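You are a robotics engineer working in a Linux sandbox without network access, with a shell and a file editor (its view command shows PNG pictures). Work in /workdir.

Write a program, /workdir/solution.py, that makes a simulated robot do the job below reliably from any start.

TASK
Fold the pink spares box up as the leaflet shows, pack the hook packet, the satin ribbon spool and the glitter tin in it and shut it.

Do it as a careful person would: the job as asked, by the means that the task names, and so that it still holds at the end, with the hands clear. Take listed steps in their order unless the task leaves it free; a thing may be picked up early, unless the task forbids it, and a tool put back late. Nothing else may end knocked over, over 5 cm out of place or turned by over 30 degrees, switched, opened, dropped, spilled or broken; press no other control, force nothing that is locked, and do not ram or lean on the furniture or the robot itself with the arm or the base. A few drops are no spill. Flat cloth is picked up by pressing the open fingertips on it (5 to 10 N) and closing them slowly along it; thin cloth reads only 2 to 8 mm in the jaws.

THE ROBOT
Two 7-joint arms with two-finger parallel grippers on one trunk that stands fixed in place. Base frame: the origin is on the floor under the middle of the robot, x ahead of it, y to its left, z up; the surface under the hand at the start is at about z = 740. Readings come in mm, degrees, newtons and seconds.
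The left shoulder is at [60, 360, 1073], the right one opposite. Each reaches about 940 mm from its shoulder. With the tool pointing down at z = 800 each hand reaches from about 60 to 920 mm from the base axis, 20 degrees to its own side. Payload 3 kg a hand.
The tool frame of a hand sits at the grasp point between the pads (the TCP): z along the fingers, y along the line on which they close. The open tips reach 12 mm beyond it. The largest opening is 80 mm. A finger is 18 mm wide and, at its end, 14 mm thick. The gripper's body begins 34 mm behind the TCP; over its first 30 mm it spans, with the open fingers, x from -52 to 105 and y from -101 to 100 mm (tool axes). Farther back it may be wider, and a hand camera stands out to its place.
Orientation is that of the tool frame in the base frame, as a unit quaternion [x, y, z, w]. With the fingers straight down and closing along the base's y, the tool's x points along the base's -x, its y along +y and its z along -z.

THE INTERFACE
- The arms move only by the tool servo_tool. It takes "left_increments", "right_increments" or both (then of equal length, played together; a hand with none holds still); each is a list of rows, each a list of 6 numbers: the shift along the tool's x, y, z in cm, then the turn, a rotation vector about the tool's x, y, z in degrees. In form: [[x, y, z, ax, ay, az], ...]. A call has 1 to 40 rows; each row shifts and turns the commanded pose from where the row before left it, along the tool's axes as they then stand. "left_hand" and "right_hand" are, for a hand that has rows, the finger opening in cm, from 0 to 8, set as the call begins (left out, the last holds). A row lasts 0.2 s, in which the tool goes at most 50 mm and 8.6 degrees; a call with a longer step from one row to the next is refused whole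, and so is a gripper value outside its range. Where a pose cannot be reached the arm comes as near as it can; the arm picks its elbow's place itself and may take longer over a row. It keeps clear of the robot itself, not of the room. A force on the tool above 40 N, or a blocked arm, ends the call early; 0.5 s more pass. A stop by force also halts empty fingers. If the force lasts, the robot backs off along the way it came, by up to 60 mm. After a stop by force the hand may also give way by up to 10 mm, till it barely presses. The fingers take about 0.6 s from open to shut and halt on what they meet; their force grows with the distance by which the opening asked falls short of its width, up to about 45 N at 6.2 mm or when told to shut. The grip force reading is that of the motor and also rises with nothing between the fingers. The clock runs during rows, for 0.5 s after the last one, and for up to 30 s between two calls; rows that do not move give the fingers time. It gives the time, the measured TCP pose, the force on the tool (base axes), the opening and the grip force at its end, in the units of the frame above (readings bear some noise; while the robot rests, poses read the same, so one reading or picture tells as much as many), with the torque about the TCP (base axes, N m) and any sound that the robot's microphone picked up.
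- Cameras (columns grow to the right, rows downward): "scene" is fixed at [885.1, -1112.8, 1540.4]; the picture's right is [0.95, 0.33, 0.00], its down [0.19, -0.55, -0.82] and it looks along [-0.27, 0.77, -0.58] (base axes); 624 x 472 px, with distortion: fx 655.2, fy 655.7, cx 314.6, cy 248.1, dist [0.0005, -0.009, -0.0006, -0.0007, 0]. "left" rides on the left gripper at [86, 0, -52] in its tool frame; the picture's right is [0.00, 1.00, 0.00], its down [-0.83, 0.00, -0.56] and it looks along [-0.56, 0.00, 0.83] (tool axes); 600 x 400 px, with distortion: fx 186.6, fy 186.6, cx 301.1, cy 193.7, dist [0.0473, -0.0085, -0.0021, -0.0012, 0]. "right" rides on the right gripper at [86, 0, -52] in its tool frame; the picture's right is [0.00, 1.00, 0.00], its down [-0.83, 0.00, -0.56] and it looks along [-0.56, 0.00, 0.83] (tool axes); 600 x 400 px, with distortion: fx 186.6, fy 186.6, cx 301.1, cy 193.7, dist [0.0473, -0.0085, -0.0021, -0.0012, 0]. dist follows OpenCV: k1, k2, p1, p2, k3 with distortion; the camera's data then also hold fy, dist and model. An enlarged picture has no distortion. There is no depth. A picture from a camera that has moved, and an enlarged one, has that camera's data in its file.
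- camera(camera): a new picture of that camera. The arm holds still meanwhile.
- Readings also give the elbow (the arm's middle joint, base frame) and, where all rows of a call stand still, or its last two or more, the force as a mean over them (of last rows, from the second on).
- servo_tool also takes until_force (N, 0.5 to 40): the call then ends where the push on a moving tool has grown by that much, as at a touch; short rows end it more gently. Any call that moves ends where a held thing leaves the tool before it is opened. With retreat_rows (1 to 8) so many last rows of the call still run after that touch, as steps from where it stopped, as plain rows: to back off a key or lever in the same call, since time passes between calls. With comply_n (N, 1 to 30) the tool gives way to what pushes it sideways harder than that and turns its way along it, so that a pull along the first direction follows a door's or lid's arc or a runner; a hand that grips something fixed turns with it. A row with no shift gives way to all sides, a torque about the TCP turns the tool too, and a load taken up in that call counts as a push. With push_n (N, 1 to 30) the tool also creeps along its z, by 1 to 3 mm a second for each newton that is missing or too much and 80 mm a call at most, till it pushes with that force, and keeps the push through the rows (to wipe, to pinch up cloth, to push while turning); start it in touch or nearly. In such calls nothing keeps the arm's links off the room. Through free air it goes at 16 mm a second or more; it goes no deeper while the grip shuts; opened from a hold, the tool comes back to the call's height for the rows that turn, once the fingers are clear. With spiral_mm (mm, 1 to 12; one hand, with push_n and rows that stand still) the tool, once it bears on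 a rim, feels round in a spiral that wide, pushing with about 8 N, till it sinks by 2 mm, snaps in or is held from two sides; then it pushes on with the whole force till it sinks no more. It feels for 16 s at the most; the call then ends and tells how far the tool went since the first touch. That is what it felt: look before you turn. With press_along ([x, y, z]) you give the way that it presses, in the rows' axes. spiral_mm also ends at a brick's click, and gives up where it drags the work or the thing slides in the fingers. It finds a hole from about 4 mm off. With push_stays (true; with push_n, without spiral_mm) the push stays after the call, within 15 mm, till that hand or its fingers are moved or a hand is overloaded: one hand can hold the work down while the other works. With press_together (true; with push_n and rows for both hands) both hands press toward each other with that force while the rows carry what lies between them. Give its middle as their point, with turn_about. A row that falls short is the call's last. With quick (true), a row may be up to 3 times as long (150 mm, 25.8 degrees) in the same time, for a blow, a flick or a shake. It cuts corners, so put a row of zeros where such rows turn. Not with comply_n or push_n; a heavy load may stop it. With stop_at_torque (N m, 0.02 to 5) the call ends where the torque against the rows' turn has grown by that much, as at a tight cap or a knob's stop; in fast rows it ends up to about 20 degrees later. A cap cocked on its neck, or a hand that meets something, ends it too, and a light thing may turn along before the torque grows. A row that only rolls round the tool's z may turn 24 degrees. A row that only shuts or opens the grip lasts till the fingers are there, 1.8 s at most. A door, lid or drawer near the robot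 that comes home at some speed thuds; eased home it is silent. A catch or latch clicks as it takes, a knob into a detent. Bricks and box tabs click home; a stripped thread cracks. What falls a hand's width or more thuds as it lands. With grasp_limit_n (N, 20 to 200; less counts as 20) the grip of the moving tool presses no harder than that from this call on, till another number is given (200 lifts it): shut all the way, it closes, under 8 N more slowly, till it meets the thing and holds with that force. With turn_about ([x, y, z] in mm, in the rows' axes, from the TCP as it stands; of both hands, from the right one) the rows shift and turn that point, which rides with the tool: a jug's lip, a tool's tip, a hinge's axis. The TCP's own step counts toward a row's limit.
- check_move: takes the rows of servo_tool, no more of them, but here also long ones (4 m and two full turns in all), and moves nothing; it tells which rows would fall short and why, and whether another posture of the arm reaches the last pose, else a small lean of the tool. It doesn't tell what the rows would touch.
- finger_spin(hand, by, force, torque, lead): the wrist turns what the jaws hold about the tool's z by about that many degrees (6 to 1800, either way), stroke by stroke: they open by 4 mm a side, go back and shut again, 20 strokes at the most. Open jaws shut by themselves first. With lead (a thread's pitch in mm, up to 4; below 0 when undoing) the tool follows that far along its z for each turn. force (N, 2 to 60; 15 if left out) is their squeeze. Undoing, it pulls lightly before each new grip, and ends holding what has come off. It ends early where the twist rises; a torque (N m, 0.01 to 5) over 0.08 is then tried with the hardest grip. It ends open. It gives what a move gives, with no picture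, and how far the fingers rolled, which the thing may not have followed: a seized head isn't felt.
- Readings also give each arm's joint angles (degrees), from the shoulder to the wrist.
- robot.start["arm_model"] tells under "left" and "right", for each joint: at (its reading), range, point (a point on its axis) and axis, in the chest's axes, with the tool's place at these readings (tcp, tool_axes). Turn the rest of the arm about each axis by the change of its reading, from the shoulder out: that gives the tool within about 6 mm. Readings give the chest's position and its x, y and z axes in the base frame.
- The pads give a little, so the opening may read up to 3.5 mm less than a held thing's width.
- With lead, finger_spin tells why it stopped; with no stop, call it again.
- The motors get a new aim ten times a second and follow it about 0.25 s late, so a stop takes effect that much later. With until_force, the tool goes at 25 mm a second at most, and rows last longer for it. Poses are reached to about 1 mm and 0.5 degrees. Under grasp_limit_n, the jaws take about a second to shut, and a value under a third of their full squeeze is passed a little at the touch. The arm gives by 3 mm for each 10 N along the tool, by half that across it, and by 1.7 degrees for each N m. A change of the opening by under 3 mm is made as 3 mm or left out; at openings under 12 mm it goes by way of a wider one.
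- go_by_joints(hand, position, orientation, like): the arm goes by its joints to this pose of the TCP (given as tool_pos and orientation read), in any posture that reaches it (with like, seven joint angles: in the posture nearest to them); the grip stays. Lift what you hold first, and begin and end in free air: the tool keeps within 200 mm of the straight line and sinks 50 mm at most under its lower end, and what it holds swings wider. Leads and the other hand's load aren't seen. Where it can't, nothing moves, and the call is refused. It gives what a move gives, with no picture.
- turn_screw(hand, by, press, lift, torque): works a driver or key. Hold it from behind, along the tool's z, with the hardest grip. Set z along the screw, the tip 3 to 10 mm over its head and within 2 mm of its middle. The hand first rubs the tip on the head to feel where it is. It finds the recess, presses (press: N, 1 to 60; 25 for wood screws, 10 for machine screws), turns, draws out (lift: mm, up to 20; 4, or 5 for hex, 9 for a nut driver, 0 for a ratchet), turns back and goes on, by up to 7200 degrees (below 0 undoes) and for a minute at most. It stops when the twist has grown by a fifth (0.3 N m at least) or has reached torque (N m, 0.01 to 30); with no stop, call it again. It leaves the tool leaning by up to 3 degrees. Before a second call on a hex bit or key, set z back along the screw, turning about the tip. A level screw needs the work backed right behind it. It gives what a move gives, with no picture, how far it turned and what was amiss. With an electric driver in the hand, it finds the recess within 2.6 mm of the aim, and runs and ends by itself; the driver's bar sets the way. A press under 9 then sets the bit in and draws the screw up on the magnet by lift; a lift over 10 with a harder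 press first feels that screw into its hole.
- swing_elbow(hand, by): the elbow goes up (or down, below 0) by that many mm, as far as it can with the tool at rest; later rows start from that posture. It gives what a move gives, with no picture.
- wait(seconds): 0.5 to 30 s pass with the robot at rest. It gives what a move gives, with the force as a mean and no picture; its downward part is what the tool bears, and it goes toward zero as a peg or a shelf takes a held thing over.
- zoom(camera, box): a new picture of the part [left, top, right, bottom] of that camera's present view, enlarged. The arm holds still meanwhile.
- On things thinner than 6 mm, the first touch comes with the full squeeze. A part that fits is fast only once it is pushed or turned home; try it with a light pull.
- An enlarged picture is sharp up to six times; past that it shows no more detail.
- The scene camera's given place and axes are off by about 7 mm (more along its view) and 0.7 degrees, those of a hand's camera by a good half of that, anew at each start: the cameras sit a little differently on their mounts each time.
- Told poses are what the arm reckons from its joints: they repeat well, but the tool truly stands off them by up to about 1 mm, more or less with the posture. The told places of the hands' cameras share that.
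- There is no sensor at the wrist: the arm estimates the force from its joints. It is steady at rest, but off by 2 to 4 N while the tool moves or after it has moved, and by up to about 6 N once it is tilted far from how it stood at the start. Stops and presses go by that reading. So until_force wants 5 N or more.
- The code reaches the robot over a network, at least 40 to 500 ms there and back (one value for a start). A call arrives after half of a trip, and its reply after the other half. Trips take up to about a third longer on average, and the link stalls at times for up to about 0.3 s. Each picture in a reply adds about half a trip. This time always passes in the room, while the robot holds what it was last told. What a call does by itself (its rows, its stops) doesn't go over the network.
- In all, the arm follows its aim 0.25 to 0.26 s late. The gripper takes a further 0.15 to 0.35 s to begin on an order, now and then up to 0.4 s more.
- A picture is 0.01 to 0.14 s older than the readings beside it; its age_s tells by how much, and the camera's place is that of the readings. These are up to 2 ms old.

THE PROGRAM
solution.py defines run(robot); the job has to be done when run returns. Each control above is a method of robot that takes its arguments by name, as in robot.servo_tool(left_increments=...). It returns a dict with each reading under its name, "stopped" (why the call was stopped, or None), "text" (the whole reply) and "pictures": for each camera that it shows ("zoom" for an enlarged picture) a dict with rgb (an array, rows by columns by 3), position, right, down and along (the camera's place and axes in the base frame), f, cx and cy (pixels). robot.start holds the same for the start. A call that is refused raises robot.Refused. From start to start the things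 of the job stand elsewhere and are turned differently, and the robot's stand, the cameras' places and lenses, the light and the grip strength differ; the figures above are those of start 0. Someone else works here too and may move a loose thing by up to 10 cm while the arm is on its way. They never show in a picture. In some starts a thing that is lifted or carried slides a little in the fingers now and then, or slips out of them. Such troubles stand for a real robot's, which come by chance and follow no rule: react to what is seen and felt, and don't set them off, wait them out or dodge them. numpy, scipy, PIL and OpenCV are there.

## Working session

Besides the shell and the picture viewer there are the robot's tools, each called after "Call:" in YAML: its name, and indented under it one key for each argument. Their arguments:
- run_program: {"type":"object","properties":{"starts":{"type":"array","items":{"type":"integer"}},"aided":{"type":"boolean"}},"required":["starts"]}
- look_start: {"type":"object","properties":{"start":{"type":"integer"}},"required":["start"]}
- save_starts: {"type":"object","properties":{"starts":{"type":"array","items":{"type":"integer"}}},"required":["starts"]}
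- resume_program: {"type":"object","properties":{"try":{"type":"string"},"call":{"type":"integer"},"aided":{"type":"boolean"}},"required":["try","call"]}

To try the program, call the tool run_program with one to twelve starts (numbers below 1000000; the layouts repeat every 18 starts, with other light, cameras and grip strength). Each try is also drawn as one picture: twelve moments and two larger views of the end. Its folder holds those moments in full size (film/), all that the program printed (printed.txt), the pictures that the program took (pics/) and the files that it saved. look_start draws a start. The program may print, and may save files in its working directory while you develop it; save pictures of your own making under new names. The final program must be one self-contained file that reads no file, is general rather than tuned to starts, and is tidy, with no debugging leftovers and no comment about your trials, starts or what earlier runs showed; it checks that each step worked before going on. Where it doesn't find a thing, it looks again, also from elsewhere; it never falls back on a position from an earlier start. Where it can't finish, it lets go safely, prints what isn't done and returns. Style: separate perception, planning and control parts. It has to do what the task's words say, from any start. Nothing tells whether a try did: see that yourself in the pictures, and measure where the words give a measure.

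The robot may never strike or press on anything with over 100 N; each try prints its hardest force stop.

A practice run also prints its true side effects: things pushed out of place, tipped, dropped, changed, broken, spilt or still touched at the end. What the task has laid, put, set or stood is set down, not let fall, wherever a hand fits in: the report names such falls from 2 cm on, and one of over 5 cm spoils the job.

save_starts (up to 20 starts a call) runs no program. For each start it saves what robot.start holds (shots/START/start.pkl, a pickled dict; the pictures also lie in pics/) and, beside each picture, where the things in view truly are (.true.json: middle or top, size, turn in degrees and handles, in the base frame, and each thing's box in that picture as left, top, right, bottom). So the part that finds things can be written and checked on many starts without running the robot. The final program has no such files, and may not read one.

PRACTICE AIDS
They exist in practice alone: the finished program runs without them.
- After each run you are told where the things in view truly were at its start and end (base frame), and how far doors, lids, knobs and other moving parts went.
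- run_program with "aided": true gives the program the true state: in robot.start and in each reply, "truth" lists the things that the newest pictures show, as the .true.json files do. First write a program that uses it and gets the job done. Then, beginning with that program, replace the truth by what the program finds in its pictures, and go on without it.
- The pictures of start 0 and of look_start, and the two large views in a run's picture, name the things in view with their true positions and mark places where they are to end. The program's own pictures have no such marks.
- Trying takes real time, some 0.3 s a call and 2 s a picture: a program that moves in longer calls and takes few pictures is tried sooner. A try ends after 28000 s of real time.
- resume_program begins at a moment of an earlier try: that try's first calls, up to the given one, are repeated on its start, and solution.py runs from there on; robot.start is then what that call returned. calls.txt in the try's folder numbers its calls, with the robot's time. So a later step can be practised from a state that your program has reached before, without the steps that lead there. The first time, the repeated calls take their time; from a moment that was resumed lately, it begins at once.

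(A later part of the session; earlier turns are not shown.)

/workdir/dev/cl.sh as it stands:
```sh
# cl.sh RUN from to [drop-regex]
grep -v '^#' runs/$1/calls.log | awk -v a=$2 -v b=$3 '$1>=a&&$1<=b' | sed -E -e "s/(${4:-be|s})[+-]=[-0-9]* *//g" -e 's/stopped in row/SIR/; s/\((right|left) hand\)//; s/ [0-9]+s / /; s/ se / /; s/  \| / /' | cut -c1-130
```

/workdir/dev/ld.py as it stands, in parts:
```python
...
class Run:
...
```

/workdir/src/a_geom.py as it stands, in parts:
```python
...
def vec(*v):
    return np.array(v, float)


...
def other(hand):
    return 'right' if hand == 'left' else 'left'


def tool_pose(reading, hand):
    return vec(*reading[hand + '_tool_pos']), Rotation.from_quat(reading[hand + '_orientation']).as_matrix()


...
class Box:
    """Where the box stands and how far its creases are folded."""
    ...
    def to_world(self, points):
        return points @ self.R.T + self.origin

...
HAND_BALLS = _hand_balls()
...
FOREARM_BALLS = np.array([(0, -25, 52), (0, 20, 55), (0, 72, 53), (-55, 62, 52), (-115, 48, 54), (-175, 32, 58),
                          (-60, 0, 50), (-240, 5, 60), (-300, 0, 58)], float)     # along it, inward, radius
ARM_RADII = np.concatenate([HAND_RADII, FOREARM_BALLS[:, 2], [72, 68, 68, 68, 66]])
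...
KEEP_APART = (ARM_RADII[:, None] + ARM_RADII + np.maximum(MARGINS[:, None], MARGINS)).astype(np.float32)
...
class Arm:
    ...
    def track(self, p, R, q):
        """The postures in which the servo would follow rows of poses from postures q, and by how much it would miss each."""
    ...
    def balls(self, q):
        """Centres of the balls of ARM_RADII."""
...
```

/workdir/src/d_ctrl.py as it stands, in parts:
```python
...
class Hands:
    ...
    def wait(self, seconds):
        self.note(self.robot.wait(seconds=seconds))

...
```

View /workdir/runs/070_start68/film.png

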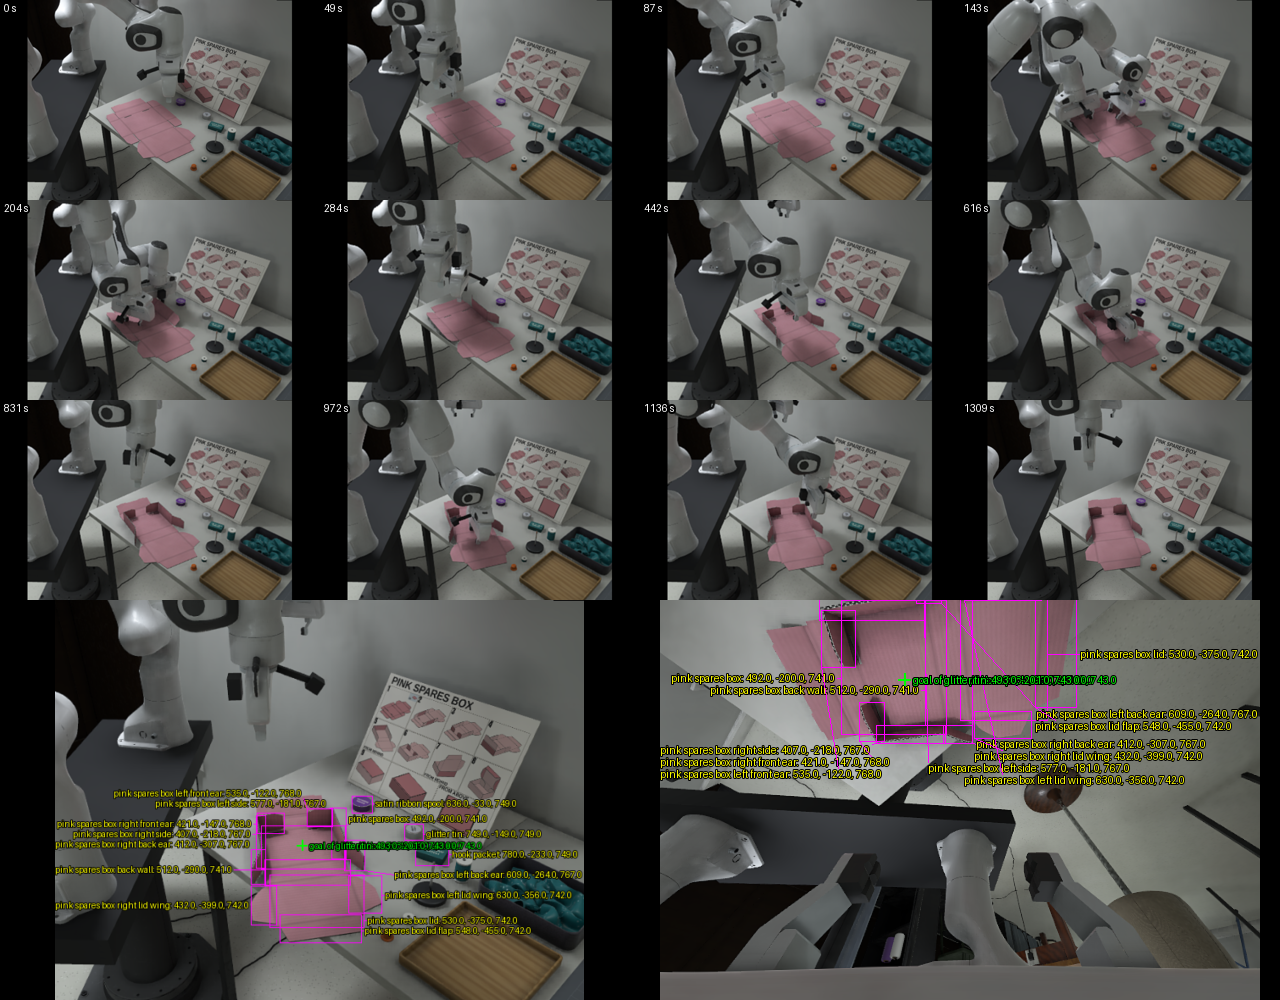

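```bash
cd /workdir; sh dev/cl.sh 070_start68 198 218 'be|s|fe'| cut -c1-170; sh dev/cl.sh 070_start68 243 249 'be|s|fe'; for s in 54 58 60 62 65 66 69 70 64; do echo == $s; grep -v "see\|  ok\|spot.*True\|in box\|PICK\|cost\|^#[0-9]* [0-9]*s [A-Z +-]*$" runs/070_start$s/log.txt | cut -c1-150; done
```

```text
199 r 8 [51 104 15] F [-2 -2 -0] w80 H2 [479 -198 -146] 
200 r 4 [51 104 15] F [6 -5 23] w80 H1 [479 -198 -146] 
201 r 3 [51 104 15] F [4 -3 23] w80 H2 [479 -198 -146] 
202 l 4 [-237 -369 320] F [-1 -1 1] w30 H24 [479 -198 -146] 
203 go l 0 [-238 -369 320] F [-1 1 0] w30 H23 [479 -198 -146] 
204 l 16 [-7 -144 139] F [0 0 -0] w30 H25 [479 -198 -146] 
206 l 1 [-8 -145 139] F [-0 0 0] w80 H25 [479 -198 -146] 
207 l 4 [-6 -141 36] F [-0 0 1] w80 H26 [479 -198 -146] 
208 l 5 [-7 -135 15] F [-1 -3 6] w80 H25 [479 -198 -146] 
209 l 4 [-7 -134 14] F [-1 -11 6] w80 H24 [479 -198 -146] 
210 l 5 [-8 -130 14] F [-1 -26 15] w80 H25 [482 -201 -146] 
211 l 6 [-9 -119 42] F [-5 -21 10] w80 H27 [484 -204 -146] inner=20 top=14
212 l 8 [-9 -106 56] F [-3 -6 6] w80 H27 [484 -204 -146] inner=42 top=14
213 l 13 [-9 -102 60] F [-3 -7 10] w80 H28 left hand out of reach, approa:row 1 (row 1: the arm would meet the other arm; short by
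214 l 4 [-9 -102 60] F [-2 -7 10] w80 H28 left hand out of reach, approa:row 1 (row 1: the arm would meet the other arm; short by 
217 l 4 [-77 -139 131] F [1 2 0] w80 H24 [483 -201 -146] inner=26 
218 go l 0 [-79 -139 134] F [1 1 -0] w80 H24 [483 -201 -146] inner=26 
244 l 4 [0 -141 37] F [-1 1 1] w80 H26 [481 -200 -146] inner=26 
245 l 5 [0 -136 15] F [-1 -2 3] w80 H25 [481 -200 -146] inner=26 
246 l 4 [0 -129 15] F [0 -1 3] w80 H24 [481 -200 -146] inner=26 
247 l 5 [-0 -108 14] F [0 -6 5] w80 H24 [481 -200 -146] front=2 inner=32 top=3
248 l 5 [0 -112 132] F [-0 0 0] w80 H25 [481 -200 -146] inner=26 
== 54
#14 7s room 8 off 1.6 [588 -236 27] h[0 1] s[0 3] g[-4 1] 3
#39 64s room 15 off 0.7 [589 -237 27] h[0 1] s[0 3] g[-1 1] 3
#122 240s MOVE [0 40] 0 1s
#126 249s ! l stopped in row 2 (left hand): F at 40 N 
#231 447s ! r heard:click, click
#378 718s ! r stopped in row 2 (right hand): F at 40 N 
#423 810s ! r stopped in row 2 (right hand): F at 40 N 
#425 816s   NO WAY left [82 -17] [10 -30 -2 146 -1 64 47] [82 64 -25 53 -24 70 -76] [-35 -30 3 146 2 64 -50]
#549 1048s DONE back=88 flap=88 front=89 fe+=90 fe-=90 inner=92 lid=92 s+=89 top=87 w+=89 w-=89
#555 1060s end real 2014
== 58
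#14 8s room 8 off 2.5 [532 -218 30] h[-1 -2] s[0 0] g[-1 -2] 3
#39 65s room 16 off 1.1 [533 -219 30] h[-1 -2] s[0 0] g[-1 -2] 3
#222 427s ! r heard:click, click
#261 502s   thing moved sati [642 -34] [639 -31 749]
#307 590s MOVE [40 0] 0 13s
#346 669s MOVE none 39s
#468 938s   NO WAY left [53 48] [-16 13 45 156 -8 -11 -202] [-13 16 39 155 -32 -18 -184] [4 20 4 140 -5 20 26]
#569 1118s DONE flap=87 front=89 fe+=90 fe-=90 inner=92 lid=92 s+=89 s-=89 top=87 w+=90 w-=89
#575 1132s end real 2153
== 60
#14 8s room 8 off 2.9 [583 -194 70] h[-2 0] s[1 3] g[-3 1] 3
#44 72s room 16 off 1.0 [585 -197 70] h[1 0] s[1 0] g[-3 -2] 3
#221 436s ! r stopped in row 2 (right hand): the held thing left the tool; the commanded pose is now the measured one
#230 453s ! r heard:click, click
#308 606s MOVE [40 0] 0 3s
#386 751s ! r stopped in row 2 (right hand): F at 40 N 
#433 850s ! r stopped in row 2 (right hand): F at 40 N 
#560 1089s DONE flap=87 front=89 fe+=90 fe-=90 inner=92 lid=92 s+=89 s-=89 top=88 w+=89 w-=89
#565 1100s end real 1984
== 62
#14 7s room 8 off 4.9 [604 -260 60] h[-3 5] s[-1 2] g[-5 2] 3
#40 62s room 15 off 0.6 [607 -264 60] h[0 -1] s[2 2] g[1 -1] 3
#164 317s ! l stopped in row 2 (left hand): F at 40 N 
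#220 409s ! r heard:click, click
#380 713s MOVE [40 0] 0 1s
#522 966s MOVE [60 60] 0 9s
#554 1028s DONE flap=87 front=89 fe+=90 fe-=90 inner=92 lid=92 s+=89 s-=90 top=87 w+=89 w-=89
#558 1038s end real 1920
== 65
#14 9s room 8 off 3.1 [658 -165 38] h[1 -2] s[3 -4] g[-1 -2] 3
#43 75s room 15 off 0.9 [656 -164 38] h[1 -2] s[3 -1] g[-1 -2] 3
#64 131s MOVE [28 28] 0 3s
#221 451s ! r stopped in row 2 (right hand): the held thing left the tool; the commanded pose is now the measured one
#228 462s ! r heard:click, click
#312 633s ! r stopped in row 2 (right hand): F at 40 N 
#375 757s ! r stopped in row 2 (right hand): F at 40 N 
#508 1023s MOVE [28 28] 0 4s
#544 1095s DONE back=88 be+=90 flap=86 front=89 fe+=90 fe-=90 inner=91 lid=94 s+=90 top=88 w+=91
#549 1106s end real 1996
== 66
#14 12s room 8 off 6.7 [573 -257 78] h[-1 8] s[0 6] g[-5 6] 3
#42 82s room 16 off 1.3 [578 -262 79] h[2 2] s[3 0] g[1 0] 3
#130 298s ! r stopped in row 2 (right hand): F at 40 N 
#202 467s   REVIEW off 1.6 sup 0.88 inner 9/nan top -2/-1 front 1/0
#270 622s ! r heard:click, click
#350 811s MOVE [85 0] 0 13s
#388 902s MOVE [-40 0] 0 5s
#449 1043s MOVE [40 0] 0 2s
#480 1107s ! r right hand out of reach, appro:row 1 (row 1: the arm would meet the other arm; short by 8.0 mm and 0.0 degrees)
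#495 1131s   REVIEW off 0.7 sup 0.94 w- 16/16
#495 1131s MOVE [-28 -28] 0 3s
#551 1268s ! r stopped in row 2 (right hand): F at 40 N 
#646 1463s MOVE [40 0] 0 1s
#680 1535s DONE back=88 be+=89 flap=88 front=89 fe+=90 fe-=90 inner=91 lid=92 s+=90 top=88 w+=90
#683 1546s end real 2584
== 69
#14 8s room 8 off 1.8 [592 -199 70] h[1 4] s[1 1] g[-1 2] 3
#44 70s room 16 off 0.9 [592 -201 70] h[1 1] s[1 1] g[-1 -1] 3
#224 428s ! r stopped in row 2 (right hand): the held thing left the tool; the commanded pose is now the measured one
#236 453s ! r heard:click, click
#317 611s MOVE [28 -28] 0 8s
#319 624s ! r stopped in row 2 (right hand): F at 40 N 
#428 825s ! l stopped in row 2 (left hand): F at 40 N 
#539 1030s MOVE [40 0] 0 2s
#572 1086s DONE be+=89 flap=88 front=89 fe+=90 fe-=90 inner=93 lid=92 s+=89 top=86 w+=89
#577 1098s end real 2002
== 70
#14 8s room 8 off 2.7 [639 -157 38] h[1 3] s[1 3] g[-1 2] 3
#44 72s room 16 off 0.6 [641 -160 38] h[1 0] s[1 0] g[-1 -1] 3
#211 408s ! r heard:click, click
#243 470s ! l stopped in row 2 (left hand): F at 40 N 
#317 607s MOVE [-0 -40] 0 8s
#411 788s MOVE [28 28] 0 4s
#519 1006s MOVE [0 40] 0 5s
#555 1074s DONE flap=86 front=89 fe+=90 fe-=90 inner=93 lid=93 s+=89 s-=89 top=86 w+=90 w-=89
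#560 1085s end real 1995
== 64
#14 7s room 8 off 2.6 [594 -165 76] h[3 -3] s[5 -2] g[2 0] 3
#43 67s room 16 off 1.1 [592 -164 76] h[0 -3] s[2 -2] g[-1 0] 3
#212 404s ! r stopped in row 2 (left hand): F at 40 N 
#222 419s ! r heard:click, click
#272 518s MOVE [-40 0] 0 6s
#309 585s MOVE [0 0] -20 10s
#346 659s MOVE [-60 -60] 0 15s
#417 806s   NO WAY left [57 4] [10 -30 -2 146 -1 64 -154] [87 43 -25 88 18 54 -71] [21 32 3 124 18 52 17]
#419 809s MOVE [40 0] 0 1s
#473 913s MOVE [28 28] 0 4s
#541 1044s ! r stopped in row 2 (right hand): the force on the tool changed by as much as was asked; the commanded pose now l
#596 1136s MOVE [0 0] 20 7s
#629 1199s DONE flap=86 front=89 fe+=90 fe-=90 inner=93 lid=93 s+=89 s-=89 top=86 w+=90 w-=89
#633 1210s end real 2177
```

```bash
cd /workdir; ls runs/070_start68; sed -n 212,216p runs/070_start68/calls.txt | cut -c1-700; sh dev/cl.sh 070_start66 470 484 'be|s|fe'| cut -c1-170; sh dev/cl.sh 070_start66 172 190 'be|s|fe'| cut -c1-170; grep -l "meet the other" runs/06[4-9]*/log.txt runs/07*/log.txt
```

```text
calls.log
calls.txt
data.pkl
film
film.png
log.txt
pics
printed.txt
solution.py
world.pkl
212 469.7 s servo_tool
213 470.7 s servo_tool
214 471.7 s servo_tool
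215 472.1 s camera
216 472.6 s camera
471 l 1 [42 189 140] F [1 -2 1] w50 H2 [584 -179 76] flap=59 inner=90 top=89 w+=21 w-=16
472 l 8 [43 188 16] F [1 1 4] w50 H2 [584 -179 76] flap=59 inner=90 w+=21 w-=16
473 l 4 [42 187 15] F [6 6 27] w50 H2 [584 -180 76] flap=59 inner=90 w+=21 w-=16
474 l 3 [42 187 15] F [4 3 28] w50 H2 [584 -180 76] flap=59 inner=90 w+=21 w-=16
475 go r 0 [-288 81 348] F [2 -0 1] w50 H28 [584 -180 76] flap=59 inner=90 w+=21 w-=16
476 r 9 [-143 183 140] F [0 0 2] w50 H28 [584 -180 76] flap=59 inner=90 w+=21 w-=16
478 r 1 [-142 185 141] F [0 -1 3] w0 H28 [584 -180 76] flap=59 inner=90 w+=21 w-=16
479 r 6 [-142 185 16] F [-0 1 2] w0 H29 [584 -180 76] flap=59 inner=90 w+=21 w-=16
480 r 22 [-143 185 16] F [-0 1 2] w0 H28 right hand out of reach, appro:row 1 (row 1: the arm would meet the other arm; short by 8
481 r 5 [-147 185 133] F [-0 1 1] w0 H28 [584 -180 76] flap=59 inner=90 w+=21 w-=16
484 r 4 [-150 129 225] F [-0 2 0] w0 H29 [584 -180 76] flap=59 inner=90 w+=20 w-=16
172 l 6 [3 182 125] F [1 -1 1] w80 H1 [576 -262 78] 
173 l 4 [17 162 128] F [1 0 3] w80 H3 [576 -262 78] 
174 go l 0 [18 163 127] F [2 1 2] w80 H3 [576 -262 78] 
175 l 10 [64 104 140] F [1 -0 3] w80 H1 [576 -262 78] 
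177 l 8 [46 103 17] F [1 1 4] w80 H1 [576 -262 78] 
178 l 4 [45 102 16] F [6 7 24] w80 H2 [577 -264 78] 
179 l 3 [45 101 16] F [0 2 22] w80 H2 [577 -264 78] 
180 go r 0 [-202 103 347] F [-1 1 0] w30 H24 [577 -264 78] 
181 r 11 [-8 -145 139] F [-1 -0 2] w30 H24 [577 -264 78] 
183 r 1 [-9 -144 140] F [-1 -2 1] w80 H24 [577 -264 78] 
184 r 4 [-9 -140 37] F [-1 1 2] w80 H25 [577 -264 78] 
185 r 5 [-9 -134 15] F [0 -3 1] w80 H24 [577 -264 78] 
186 r 4 [-9 -134 15] F [0 -9 2] w80 H25 [577 -264 78] 
187 r 5 [-11 -127 17] F [-2 -25 2] w80 H29 [571 -263 77] 
188 r 6 [-11 -113 49] F [-7 -17 11] w80 H26 [570 -263 77] inner=31 top=13
189 r 8 [-11 -68 56] F [1 -2 1] w80 H25 [573 -264 77] inner=10 
190 r 13 [-8 -54 52] F [0 -2 4] w80 H24 [573 -264 78] inner=10 
runs/065_start1/log.txt
runs/065_start7/log.txt
runs/066_start5/log.txt
runs/066_start8/log.txt
runs/070_start66/log.txt
runs/070_start68/log.txt
```

```bash
cd /workdir/dev && export OMP_NUM_THREADS=1 OPENBLAS_NUM_THREADS=1 && cat > gp.py <<'E'
exec(open('/workdir/dev/ld.py').read())
names=[f'hand{i}{tuple(b.astype(int).tolist())}' for i,b in enumerate(HAND_BALLS)]+[f'fore{i}' for i in range(len(FOREARM_BALLS))]+['elbow','up.2','up.5','up.8','shoulder']
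def show(run,n,hand,path,tilt=None):
    r=Run(run); rd=r.V[n]['reading']; t=[t for t in r.tracks if n in t['views']][0]; b=Box(*t['est']); arm=r.pl.arms[hand]
    q=vec(*rd[hand+'_joint angles']); qo=vec(*rd[other(hand)+'_joint angles']); p0,R=tool_pose(rd,hand)
    P=[p0]+[b.to_world(vec(*x)) for x in path]; P=np.concatenate([np.linspace(a,c,8) for a,c in zip(P,P[1:])])
    Q,_=arm.track(P[None],np.tile(R,(1,len(P),1,1)),q[None]); q=Q[0,-1]
    A=arm.balls(q[None])[0]; B=r.pl.arms[other(hand)].balls(qo[None])[0]
    D=np.linalg.norm(A[:,None]-B,axis=-1); G=D-KEEP_APART; print(run,q,qo)
    for k in np.argsort(G.ravel())[:6]:
        i,j=np.unravel_index(k,G.shape); print('  ',names[i],names[j],round(G[i,j]),'raw',round(D[i,j]-ARM_RADII[i]-ARM_RADII[j]))
show('070_start66',477,'right',[(-143,185,16)])
show('070_start68',205,'left',[(-7,-135,15),(-9,-102,60)])
E
python gp.py
```

```text
070_start66 [  26.8   18.7    2.   159.7   64.4    0.9 -111.5] [ 49.6  36.3   2.3 119.8  -3.1  23.7 -50.1]
   fore2 hand30(0, 0, -217, 46) -7 raw 6
   fore2 fore2 -5 raw 8
   fore2 hand29(0, 0, -182, 46) -3 raw 10
   fore2 hand31(0, 0, -252, 46) 1 raw 14
   fore3 hand31(0, 0, -252, 46) 6 raw 19
   fore2 hand28(0, 0, -147, 46) 11 raw 24
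070_start68 [ 50.8  32.3   0.9 118.2  -0.2  26.6 -93.8] [ 12.4  24.6  -4.1 145.9  10.9   9.4 -36.7]
   hand27(0, 80, -127, 20) fore2 11 raw 24
   hand16(0, 75, -87, 27) fore2 23 raw 36
   hand28(0, 0, -147, 46) fore2 25 raw 38
   hand29(0, 0, -182, 46) fore2 27 raw 40
   hand15(0, 50, -87, 27) fore2 31 raw 44
   hand9(0, 81, -53, 20) hand16(0, 75, -87, 27) 35 raw 35
```

```bash
cd /workdir; cat > solution.py <<'E'
def run(robot):
    def show(r): print({k: v for k, v in r.items() if k not in ('pictures', 'truth')})
    show(robot.check_move(left_increments=[[0,0,1,0,0,0]]*3))
    show(robot.check_move(left_increments=[[0,0,1,0,0,0],[10,-20,0,0,0,0],[0,-25,0,0,0,0],[0,45,0,0,0,0],[-70,0,0,0,0,0]]))
    r=robot.wait(seconds=0.5); print(r['time'])
E
```

```text
(no output)
```

Call:
run_program:
  starts: [0]
  aided: true

```text
start 0: the program ran to its end; ended at 2 s after 3 calls; force stops 0; side effects: none; picture: runs/071_start0/film.png
truly, at the start (base frame, mm): pink spares box middle [589.0, -237.0, 741.0], turned 27.0 degrees; hook packet middle [780.0, -160.0, 749.0], turned -41.0 degrees; pink spares box inside top [588.0, -236.0, 743.0], turned 27.0 degrees; satin ribbon spool middle [588.0, 87.0, 749.0], turned -36.0 degrees; glitter tin middle [691.0, -58.0, 749.0], turned -53.0 degrees; box leaflet middle [763.0, 119.0, 873.0], turned -43.0 degrees; pink spares box left side middle [489.0, -288.0, 741.0], turned to -0.0 degrees (shut 90.0, open 0.0); pink spares box left front ear middle [530.0, -370.0, 741.0], turned to -0.0 degrees (shut 90.0, open 0.0); pink spares box right lid wing middle [597.0, -29.0, 741.0], turned to 0.0 degrees (shut 90.0, open 0.0); pink spares box lid flap middle [471.0, -4.0, 741.0], turned to 0.0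 degrees (shut 90.0, open 0.0); pink spares box left back ear middle [448.0, -206.0, 741.0], turned to 0.0 degrees (shut 90.0, open 0.0); pink spares box front wall middle [630.0, -320.0, 741.0], turned to -0.0 degrees (shut 90.0, open 0.0); pink spares box wall top middle [643.0, -346.0, 741.0], turned to -0.0 degrees (shut 90.0, open 0.0); pink spares box back wall middle [547.0, -155.0, 741.0], turned to -0.0 degrees (shut 90.0, open 0.0); pink spares box lid middle [508.0, -77.0, 741.0], turned to -0.0 degrees (shut 90.0, open 0.0); pink spares box inner wall middle [656.0, -371.0, 741.0], turned to -0.0 degrees (shut 90.0, open 0.0)
truly, at the end (base frame, mm): pink spares box middle [589.0, -237.0, 741.0], turned 27.0 degrees; hook packet middle [780.0, -160.0, 749.0], turned -41.0 degrees; pink spares box inside top [588.0, -236.0, 743.0], turned 27.0 degrees; satin ribbon spool middle [588.0, 87.0, 749.0], turned -36.0 degrees; glitter tin middle [691.0, -58.0, 749.0], turned -53.0 degrees; box leaflet middle [763.0, 119.0, 873.0], turned -43.0 degrees; pink spares box left side middle [489.0, -288.0, 741.0], turned to -0.0 degrees (shut 90.0, open 0.0); pink spares box left front ear middle [530.0, -370.0, 741.0], turned to -0.0 degrees (shut 90.0, open 0.0); pink spares box right lid wing middle [597.0, -29.0, 741.0], turned to 0.0 degrees (shut 90.0, open 0.0); pink spares box lid flap middle [471.0, -4.0, 741.0], turned to 0.0 degrees (shut 90.0, open 0.0); pink spares box left back ear middle [448.0, -206.0, 741.0], turned to 0.0 degrees (shut 90.0, open 0.0); pink spares box front wall middle [630.0, -320.0, 741.0], turned to -0.0 degrees (shut 90.0, open 0.0); pink spares box wall top middle [643.0, -346.0, 741.0], turned to -0.0 degrees (shut 90.0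, open 0.0); pink spares box back wall middle [547.0, -155.0, 741.0], turned to -0.0 degrees (shut 90.0, open 0.0); pink spares box lid middle [508.0, -77.0, 741.0], turned to -0.0 degrees (shut 90.0, open 0.0); pink spares box inner wall middle [656.0, -371.0, 741.0], turned to -0.0 degrees (shut 90.0, open 0.0)
truly, parts that move: pink spares box left side turns from 90 (shut) to 0 (open) degrees: -0 at the start, -0 to -0 on the way, -0 at the end; pink spares box left front ear turns from 90 (shut) to 0 (open) degrees: -0 at the start, -0 to -0 on the way, -0 at the end; pink spares box right lid wing turns from 90 (shut) to 0 (open) degrees: 0 at the start, 0 to 0 on the way, 0 at the end; pink spares box lid flap turns from 90 (shut) to 0 (open) degrees: 0 at the start, 0 to 0 on the way, 0 at the end; pink spares box left back ear turns from 90 (shut) to 0 (open) degrees: 0 at the start, 0 to 0 on the way, 0 at the end; pink spares box front wall turns from 90 (shut) to 0 (open) degrees: -0 at the start, -0 to -0 on the way, -0 at the end; pink spares box wall top turns from 90 (shut) to 0 (open) degrees: -0 at the start, -0 to -0 on the way, -0 at the end; pink spares box back wall turns from 90 (shut) to 0 (open) degrees: -0 at the start, -0 to -0 on the way, -0 at the end
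{'stopped': None, 'text': 'every row is in reach', 'every row is in reach': ''}
{'stopped': None, 'text': 'left hand would fall short: row 3, 4, 5 (row 3: the arm would meet the other arm; short by 140.0 mm and 0.0 degrees; no clear posture reaches the last pose from here)', 'left hand would fall short': 'row 3, 4, 5 (row 3: the arm would meet the other arm; short by 140.0 mm and 0.0 degrees; no clear posture reaches the last pose from here)'}
1.6
```

```bash
cd /workdir; for x in 54:126 54:378 54:423 60:386 60:433 62:164 65:312 69:319 70:243 66:130 64:212; do s=${x%:*}; n=${x#*:}; echo == $x; sh dev/cl.sh 070_start$s $((n-3)) $((n+1)) 'be|s|fe|w' | cut -c1-110; done
```

```text
== 54:126
123 r 3 [93 -32 160] F [0 -1 0] w0 H28 [587 -236 26] 
124 go r 0 [94 -31 165] F [-1 -0 0] w0 H28 [587 -236 26] 
125 r 15 [-329 -203 347] F [-1 -1 0] w0 H28 [587 -236 27] 
126 l 6 [-45 -0 16] F [-1 -1 3] w56 H1 SIR 2 : F at 40 N [586 -236 26] 
127 l 6 [-67 5 131] F [0 -0 0] w56 H2 [584 -234 26] 
== 54:378
375 l 8 [112 455 300] F [-3 -1 1] w0 H28 [561 -207 24] flap=57 inner=92 
376 go l 0 [112 454 300] F [-1 -1 1] w0 H27 [561 -207 24] flap=57 inner=92 
377 l 3 [98 517 346] F [-2 0 -0] w0 H28 [561 -207 24] flap=57 inner=92 
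378 r 6 [-40 150 18] F [-0 -2 3] w50 H2 SIR 2 : F at 40 N [561 -207 24] flap=57 inner=92 
379 r 6 [-65 127 131] F [0 -1 -1] w50 H2 [560 -207 24] flap=57 inner=92 top=87 
== 54:423
422 l 12 [103 516 347] F [-2 0 1] w0 H29 [560 -207 24] flap=57 inner=92 
423 r 6 [-38 152 18] F [1 -1 1] w50 H2 SIR 2 : F at 40 N [559 -207 24] flap=57 inner=92 
424 r 6 [-69 135 130] F [-0 -1 -2] w50 H2 [559 -207 24] flap=57 top=87 
== 60:386
383 l 9 [302 280 290] F [-0 1 1] w0 H27 [593 -167 66] flap=57 inner=92 
384 go l 0 [301 280 290] F [-0 -1 0] w0 H27 [593 -166 66] flap=57 inner=92 
385 l 4 [369 333 347] F [-0 2 1] w0 H27 [593 -166 66] flap=57 inner=92 
386 r 6 [-45 146 15] F [-0 -1 1] w50 H2 SIR 2 : F at 40 N [593 -167 66] flap=57 inner=92 
387 r 6 [-48 149 132] F [-0 -2 0] w50 H1 [592 -167 66] flap=57 top=88 
== 60:433
432 l 11 [369 335 346] F [-1 0 0] w0 H29 [592 -167 66] flap=57 inner=92 
433 r 6 [-43 190 15] F [1 -0 2] w50 H1 SIR 2 : F at 40 N [591 -167 66] flap=57 inner=92 
434 r 6 [-45 190 133] F [0 -1 -0] w50 H1 [591 -167 66] flap=57 inner=92 top=87 
== 62:164
161 r 8 [-214 19 319] F [0 -0 2] w30 H28 [604 -263 60] 
162 go r 0 [-214 18 319] F [0 2 4] w30 H27 [604 -263 60] 
163 r 3 [-239 57 347] F [-2 -2 2] w30 H28 [604 -263 60] 
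164 l 6 [-26 156 17] F [-2 -0 0] w80 H3 SIR 2 : F at 40 N [603 -263 60] 
165 l 6 [-23 188 131] F [-1 -0 -0] w80 H4 [602 -261 59] 
== 65:312
309 l 9 [123 424 334] F [2 -1 2] w80 H29 [649 -126 39] inner=92 
310 go l 0 [123 424 335] F [1 -1 1] w80 H30 [649 -126 39] inner=92 
311 l 3 [110 469 347] F [2 -0 1] w80 H30 [649 -126 39] inner=92 
312 r 6 [-41 148 18] F [-1 4 -0] w50 H2 SIR 2 : F at 40 N [649 -127 39] inner=92 
313 r 6 [-92 177 121] F [-2 3 -3] w50 H2 [648 -127 39] top=87 
== 69:319
318 l 12 [424 317 347] F [-3 1 1] w62 H29 [583 -203 69] inner=92 
319 r 6 [-43 153 18] F [0 -0 0] w50 H3 SIR 2 : F at 40 N [582 -203 69] inner=92 
320 r 6 [-44 121 131] F [-1 1 0] w50 H3 [582 -203 69] top=87 
== 70:243
240 r 2 [40 57 161] F [0 1 -1] w30 H28 [637 -156 38] inner=92 top=88
241 go r 0 [40 56 161] F [-2 -0 -1] w30 H28 [637 -156 38] inner=92 top=88
242 r 11 [-249 5 346] F [1 -2 -0] w30 H27 [637 -156 38] inner=92 
243 l 6 [-44 209 18] F [1 -1 1] w50 H2 SIR 2 : F at 40 N [636 -156 38] inner=92 
244 l 6 [-44 247 130] F [1 -1 -0] w50 H1 [635 -155 38] inner=92 top=88
== 66:130
127 l 2 [140 -0 162] F [0 -0 1] w0 H28 [578 -262 78] 
128 go l 0 [142 -0 166] F [1 -1 0] w0 H29 [578 -262 78] 
129 l 14 [494 250 346] F [-0 -1 1] w0 H27 [578 -262 78] 
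130 r 6 [-52 2 15] F [1 -0 3] w56 H2 SIR 2 : F at 40 N [577 -262 78] 
131 r 6 [-52 4 134] F [0 0 -0] w56 H2 [577 -262 78] 
== 64:212
209 wa r 0 [-24 -59 59] F [3 -2 2] w36 H25 [588 -165 75] front=88 inner=100 top=3
210 r 2 [-25 -61 52] F [2 -1 4] w30 H25 [588 -165 75] front=86 inner=118 top=5
211 r 2 [-25 -61 45] F [-0 1 4] w26 H23 [589 -165 75] front=90 inner=132 top=7
212 r 2 [-25 -63 40] F [1 -0 2] w20 H2 SIR 2 : F at 40 N [590 -166 75] front=90 inner=132 top=20
213 l 4 [45 99 16] F [5 7 25] w79 H3 [590 -166 75] front=90 inner=132 top=20
```

```bash
cd /workdir; cat src/b_world.py
```

```text
# ======================================================================== perception: the room

def stereo_points(views):
    """Points of the room on which the first picture and the others of the same camera agree."""
    first, (position, axes) = views[0], views[0].camera()
    detail = [np.log(cv2.GaussianBlur(view.rgb, (0, 0), 0.8).clip(0) + 25) for view in views]
    nearness = np.linspace(1 / 1600, 1 / 150, 130)
    costs = np.empty((len(nearness),) + first.clear.shape, np.float16)
    for i, near in enumerate(nearness):
        total, count = 0, 0
        for view, image in zip(views[1:], detail[1:]):
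            there, turned = view.camera()
            homography = view.K @ turned.T @ (axes + near * np.outer(position - there, Z)) @ np.linalg.inv(first.K)
            both = cv2.warpPerspective(np.dstack([image, view.clear.astype(np.float32)]), homography, first.size,
                                       flags=cv2.INTER_LINEAR | cv2.WARP_INVERSE_MAP)
            difference = cv2.transform(both[..., :3] - detail[0], np.full((1, 3), 1 / 3))
            mean = cv2.blur(difference, (5, 5))
            seen = cv2.erode(both[..., 3], np.ones((5, 5))) > 0.99
            total, count = total + seen * (cv2.blur(difference ** 2, (5, 5)) - 0.9 * mean ** 2), count + seen
        costs[i] = np.where(count >= 2, total / np.maximum(count, 1), 1)
    best = costs.argmin(0).clip(1, len(nearness) - 2)
    before, least, after = (np.take_along_axis(costs, best[None] + k, 0)[0].astype(float) for k in (-1, 0, 1))
    sure = (np.maximum(before, after) < 1) & (costs[0] < 1) & (cv2.erode(first.clear.astype(np.uint8), np.ones((5, 5))) > 0)
    for i, rival in enumerate(costs):
        sure &= (np.abs(best - i) <= 4) | (rival > 3 * least + 4e-4)
    step = best + 0.5 * (before - after) / np.maximum(before + after - 2 * least, 1e-9)
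    rows, columns = np.nonzero(sure)
    depth = 1 / np.interp(step[sure], np.arange(len(nearness)), nearness)
    return position + first.rays(np.column_stack([columns, rows]).astype(float)) * depth[:, None]


def confirmed(clouds):
    """The points of each cloud that lie close to several points of the others."""
    kept = []
    for i, cloud in enumerate(clouds):
        others = cKDTree(np.concatenate(clouds[:i] + clouds[i + 1:]))
        kept.append(cloud[others.query(cloud, k=[4], distance_upper_bound=7)[0][:, 0] < 7])
    return np.concatenate(kept)


def find_leaflet(points):
    """The leaflet on its stand and the wall at its back, from the largest sloping plane among the points."""
    points = points[(points[:, 2] > TABLE_Z + 12) & (points[:, 2] < TABLE_Z + 300) & (np.abs(points[:, :2] - (700, 0)) < 700).all(1)]
    high = points[points[:, 2] > TABLE_Z + 100]
    if len(high) < 200:
        return []
    trios = high[np.random.default_rng(0).integers(len(high), size=(400, 3))]
    normals = np.cross(trios[:, 1] - trios[:, 0], trios[:, 2] - trios[:, 0])
    normals /= np.linalg.norm(normals, axis=1, keepdims=True) + 1e-9
    support = (np.abs(points[::8] @ normals.T - (trios[:, 0] * normals).sum(1)) < 6).sum(0) * (np.abs(np.abs(normals[:, 2]) - 0.45) < 0.25)
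    middle, normal = trios[support.argmax(), 0], normals[support.argmax()]
    for _ in range(3):
        sheet = points[np.abs((points - middle) @ normal) < 8]
        sheet = sheet[np.linalg.norm(sheet - np.median(sheet, 0), axis=1) < 400]
        middle, normal = sheet.mean(0), np.linalg.eigh(np.cov(sheet.T))[1][:, 0]
    normal = normal * np.sign(normal[2])
    along = unit(np.cross(Z, normal))
    up = np.cross(normal, along)
    low, high = np.percentile((sheet - middle) @ along, (0.3, 99.7))
    width = max(high - low, 2 * LEAFLET[0] - (high - low))
    foot = middle + along * (low + high) / 2 + up * (TABLE_Z - middle[2]) / up[2]
    level = np.column_stack([along, np.cross(Z, along), Z])
    return [Block(foot + up * LEAFLET[1] / 2, np.column_stack([along, up, normal]), (width, LEAFLET[1], 6)),
            Block(foot + up * LEAFLET[1] + level @ vec(0, 204, 0), level, (3000, 400, 2000))]


def furnish(points, box, things):
    """The room as the points show it."""
    height, fixtures = points[:, 2] - TABLE_Z, find_leaflet(points)
    apart = distance_to_card(box.from_world(points) * (1, 1, 0), box.angles) > 12
    near = apart & (np.abs(points[:, :2] - (700, 0)) < 600).all(1)
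    standing = near & (height > 9) & (height < 150)
    for known in fixtures + list(things.values()):
        standing &= known.distance(points) > 16
    level = np.concatenate([points[near & (np.abs(height) < 6)], box.to_world(PANELS['base'].outline * 1.2)])
    room = Room(fixtures + [Clutter(points[standing])], cv2.boxPoints(cv2.minAreaRect(level[:, :2].astype(np.float32))))
    room.things = things
    return room


# ======================================================================== perception: the things

def on_table_clues(name, view):
    """How well each pixel matches the colour of a thing, and how far it tells anything: glare and card do not."""
    if name == TIN:         # only a little bluer than the table
        grey = ramp(np.abs(view.warm + 0.015), 0.085, 0.055) * ramp(view.blue, 0.17, 0.13) * ramp(view.light, -0.85, -0.65)
        return np.clip(view.blue / 0.06, -0.5, 1.2) * grey, view.clear * (1 - view.pink)
    if name == SPOOL:
        match = ramp(view.blue, 0.08, 0.2) * ramp(view.warm, 0, 0.04)
    else:
        match = ramp(view.warm, -0.06, -0.2) * ramp(view.blue, -0.02, 0.03)
    match = np.maximum(match, ndimage.binary_fill_holes(match > 0.5) & (match <= 0.5))
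    beside = cv2.dilate(match, np.ones((31, 31)))
    return match, view.clear * np.maximum(match, (1 - view.pink) * (1 - beside * ramp(view.light, 0.1, 0.25)))


def in_box_clues(box, others, view):
    """Which pixels are not card, and which of them show the floor of the box where no other thing lies."""
    pixels = np.mgrid[:view.size[0], :view.size[1]].T.astype(float)
    with np.errstate(all='ignore'):
        tops, feet = (view.on_level(pixels, box.origin[2] + CARD + height) for height in (THING_HEIGHT, 0))
    eye, axes = view.camera()
    known = view.clear & (cast(view, box, pixels)[0] > (tops - eye) @ axes[:, 2]) & (np.abs(box.from_world(tops)[..., :2]) < (90, 70)).all(-1)
    for thing, level in itertools.product(others, (tops, feet)):
        known &= thing.beyond_outline(box.from_world(level)) > 2
    return 1 - view.pink, cv2.erode(known.astype(np.uint8), np.ones((5, 5)))


def find_thing(views, name, clues, middle, half, cell, free):
    """The likeliest place of a thing on the level of a point and around it, and how good the match is (0 to 1)."""
    plan, z = Plan(middle, half + 48, cell), middle[2]
    spots = np.concatenate([plan.corner + cell * np.mgrid[:plan.count, :plan.count].T, np.full((plan.count, plan.count, 1), z)], -1)
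    total, weights, known = 0, 1e-6, 0
    for view in views:
        images = np.dstack(clues(view))
        levels = [plan.warp(view, images, level) for level in [z + THING_HEIGHT] + [z] * (name != TIN)]
        colour, telling = np.min(levels, 0)[..., 0], levels[0][..., 1]
        weight = telling * (300 / np.linalg.norm(spots - view.camera()[0], axis=-1)) ** 3
        total, weights, known = total + weight * colour, weights + weight, np.maximum(known, telling)
    evidence = np.dstack([known * total / weights, known]).astype(np.float32)
    yaws = np.arange(0, 180, 3.0) if name == PACKET else [0.0]
    around = cell * (np.mgrid[:2 * int(48 / cell) + 1, :2 * int(48 / cell) + 1].T - int(48 / cell))

    def mean_in(shape):
        sums = cv2.filter2D(evidence, -1, shape / shape.sum(), borderType=cv2.BORDER_CONSTANT)
        return 1.2 * sums[..., 0] / (sums[..., 1] + 0.2)

    scores = []
    for yaw in yaws:
        beyond = Thing(name, np.zeros(3), yaw).beyond_outline(around)
        inside = ramp(beyond, cell / 2, -cell / 2)
        scores.append(mean_in(inside) - mean_in(ramp(beyond, 12, 8) - inside))
    scores = np.array(scores) * (free(spots) & (np.abs(spots - middle).max(-1) <= half))
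    i, row, column = np.unravel_index(scores.argmax(), scores.shape)
    return Thing(name, spots[row, column], yaws[i]), scores.max()
```

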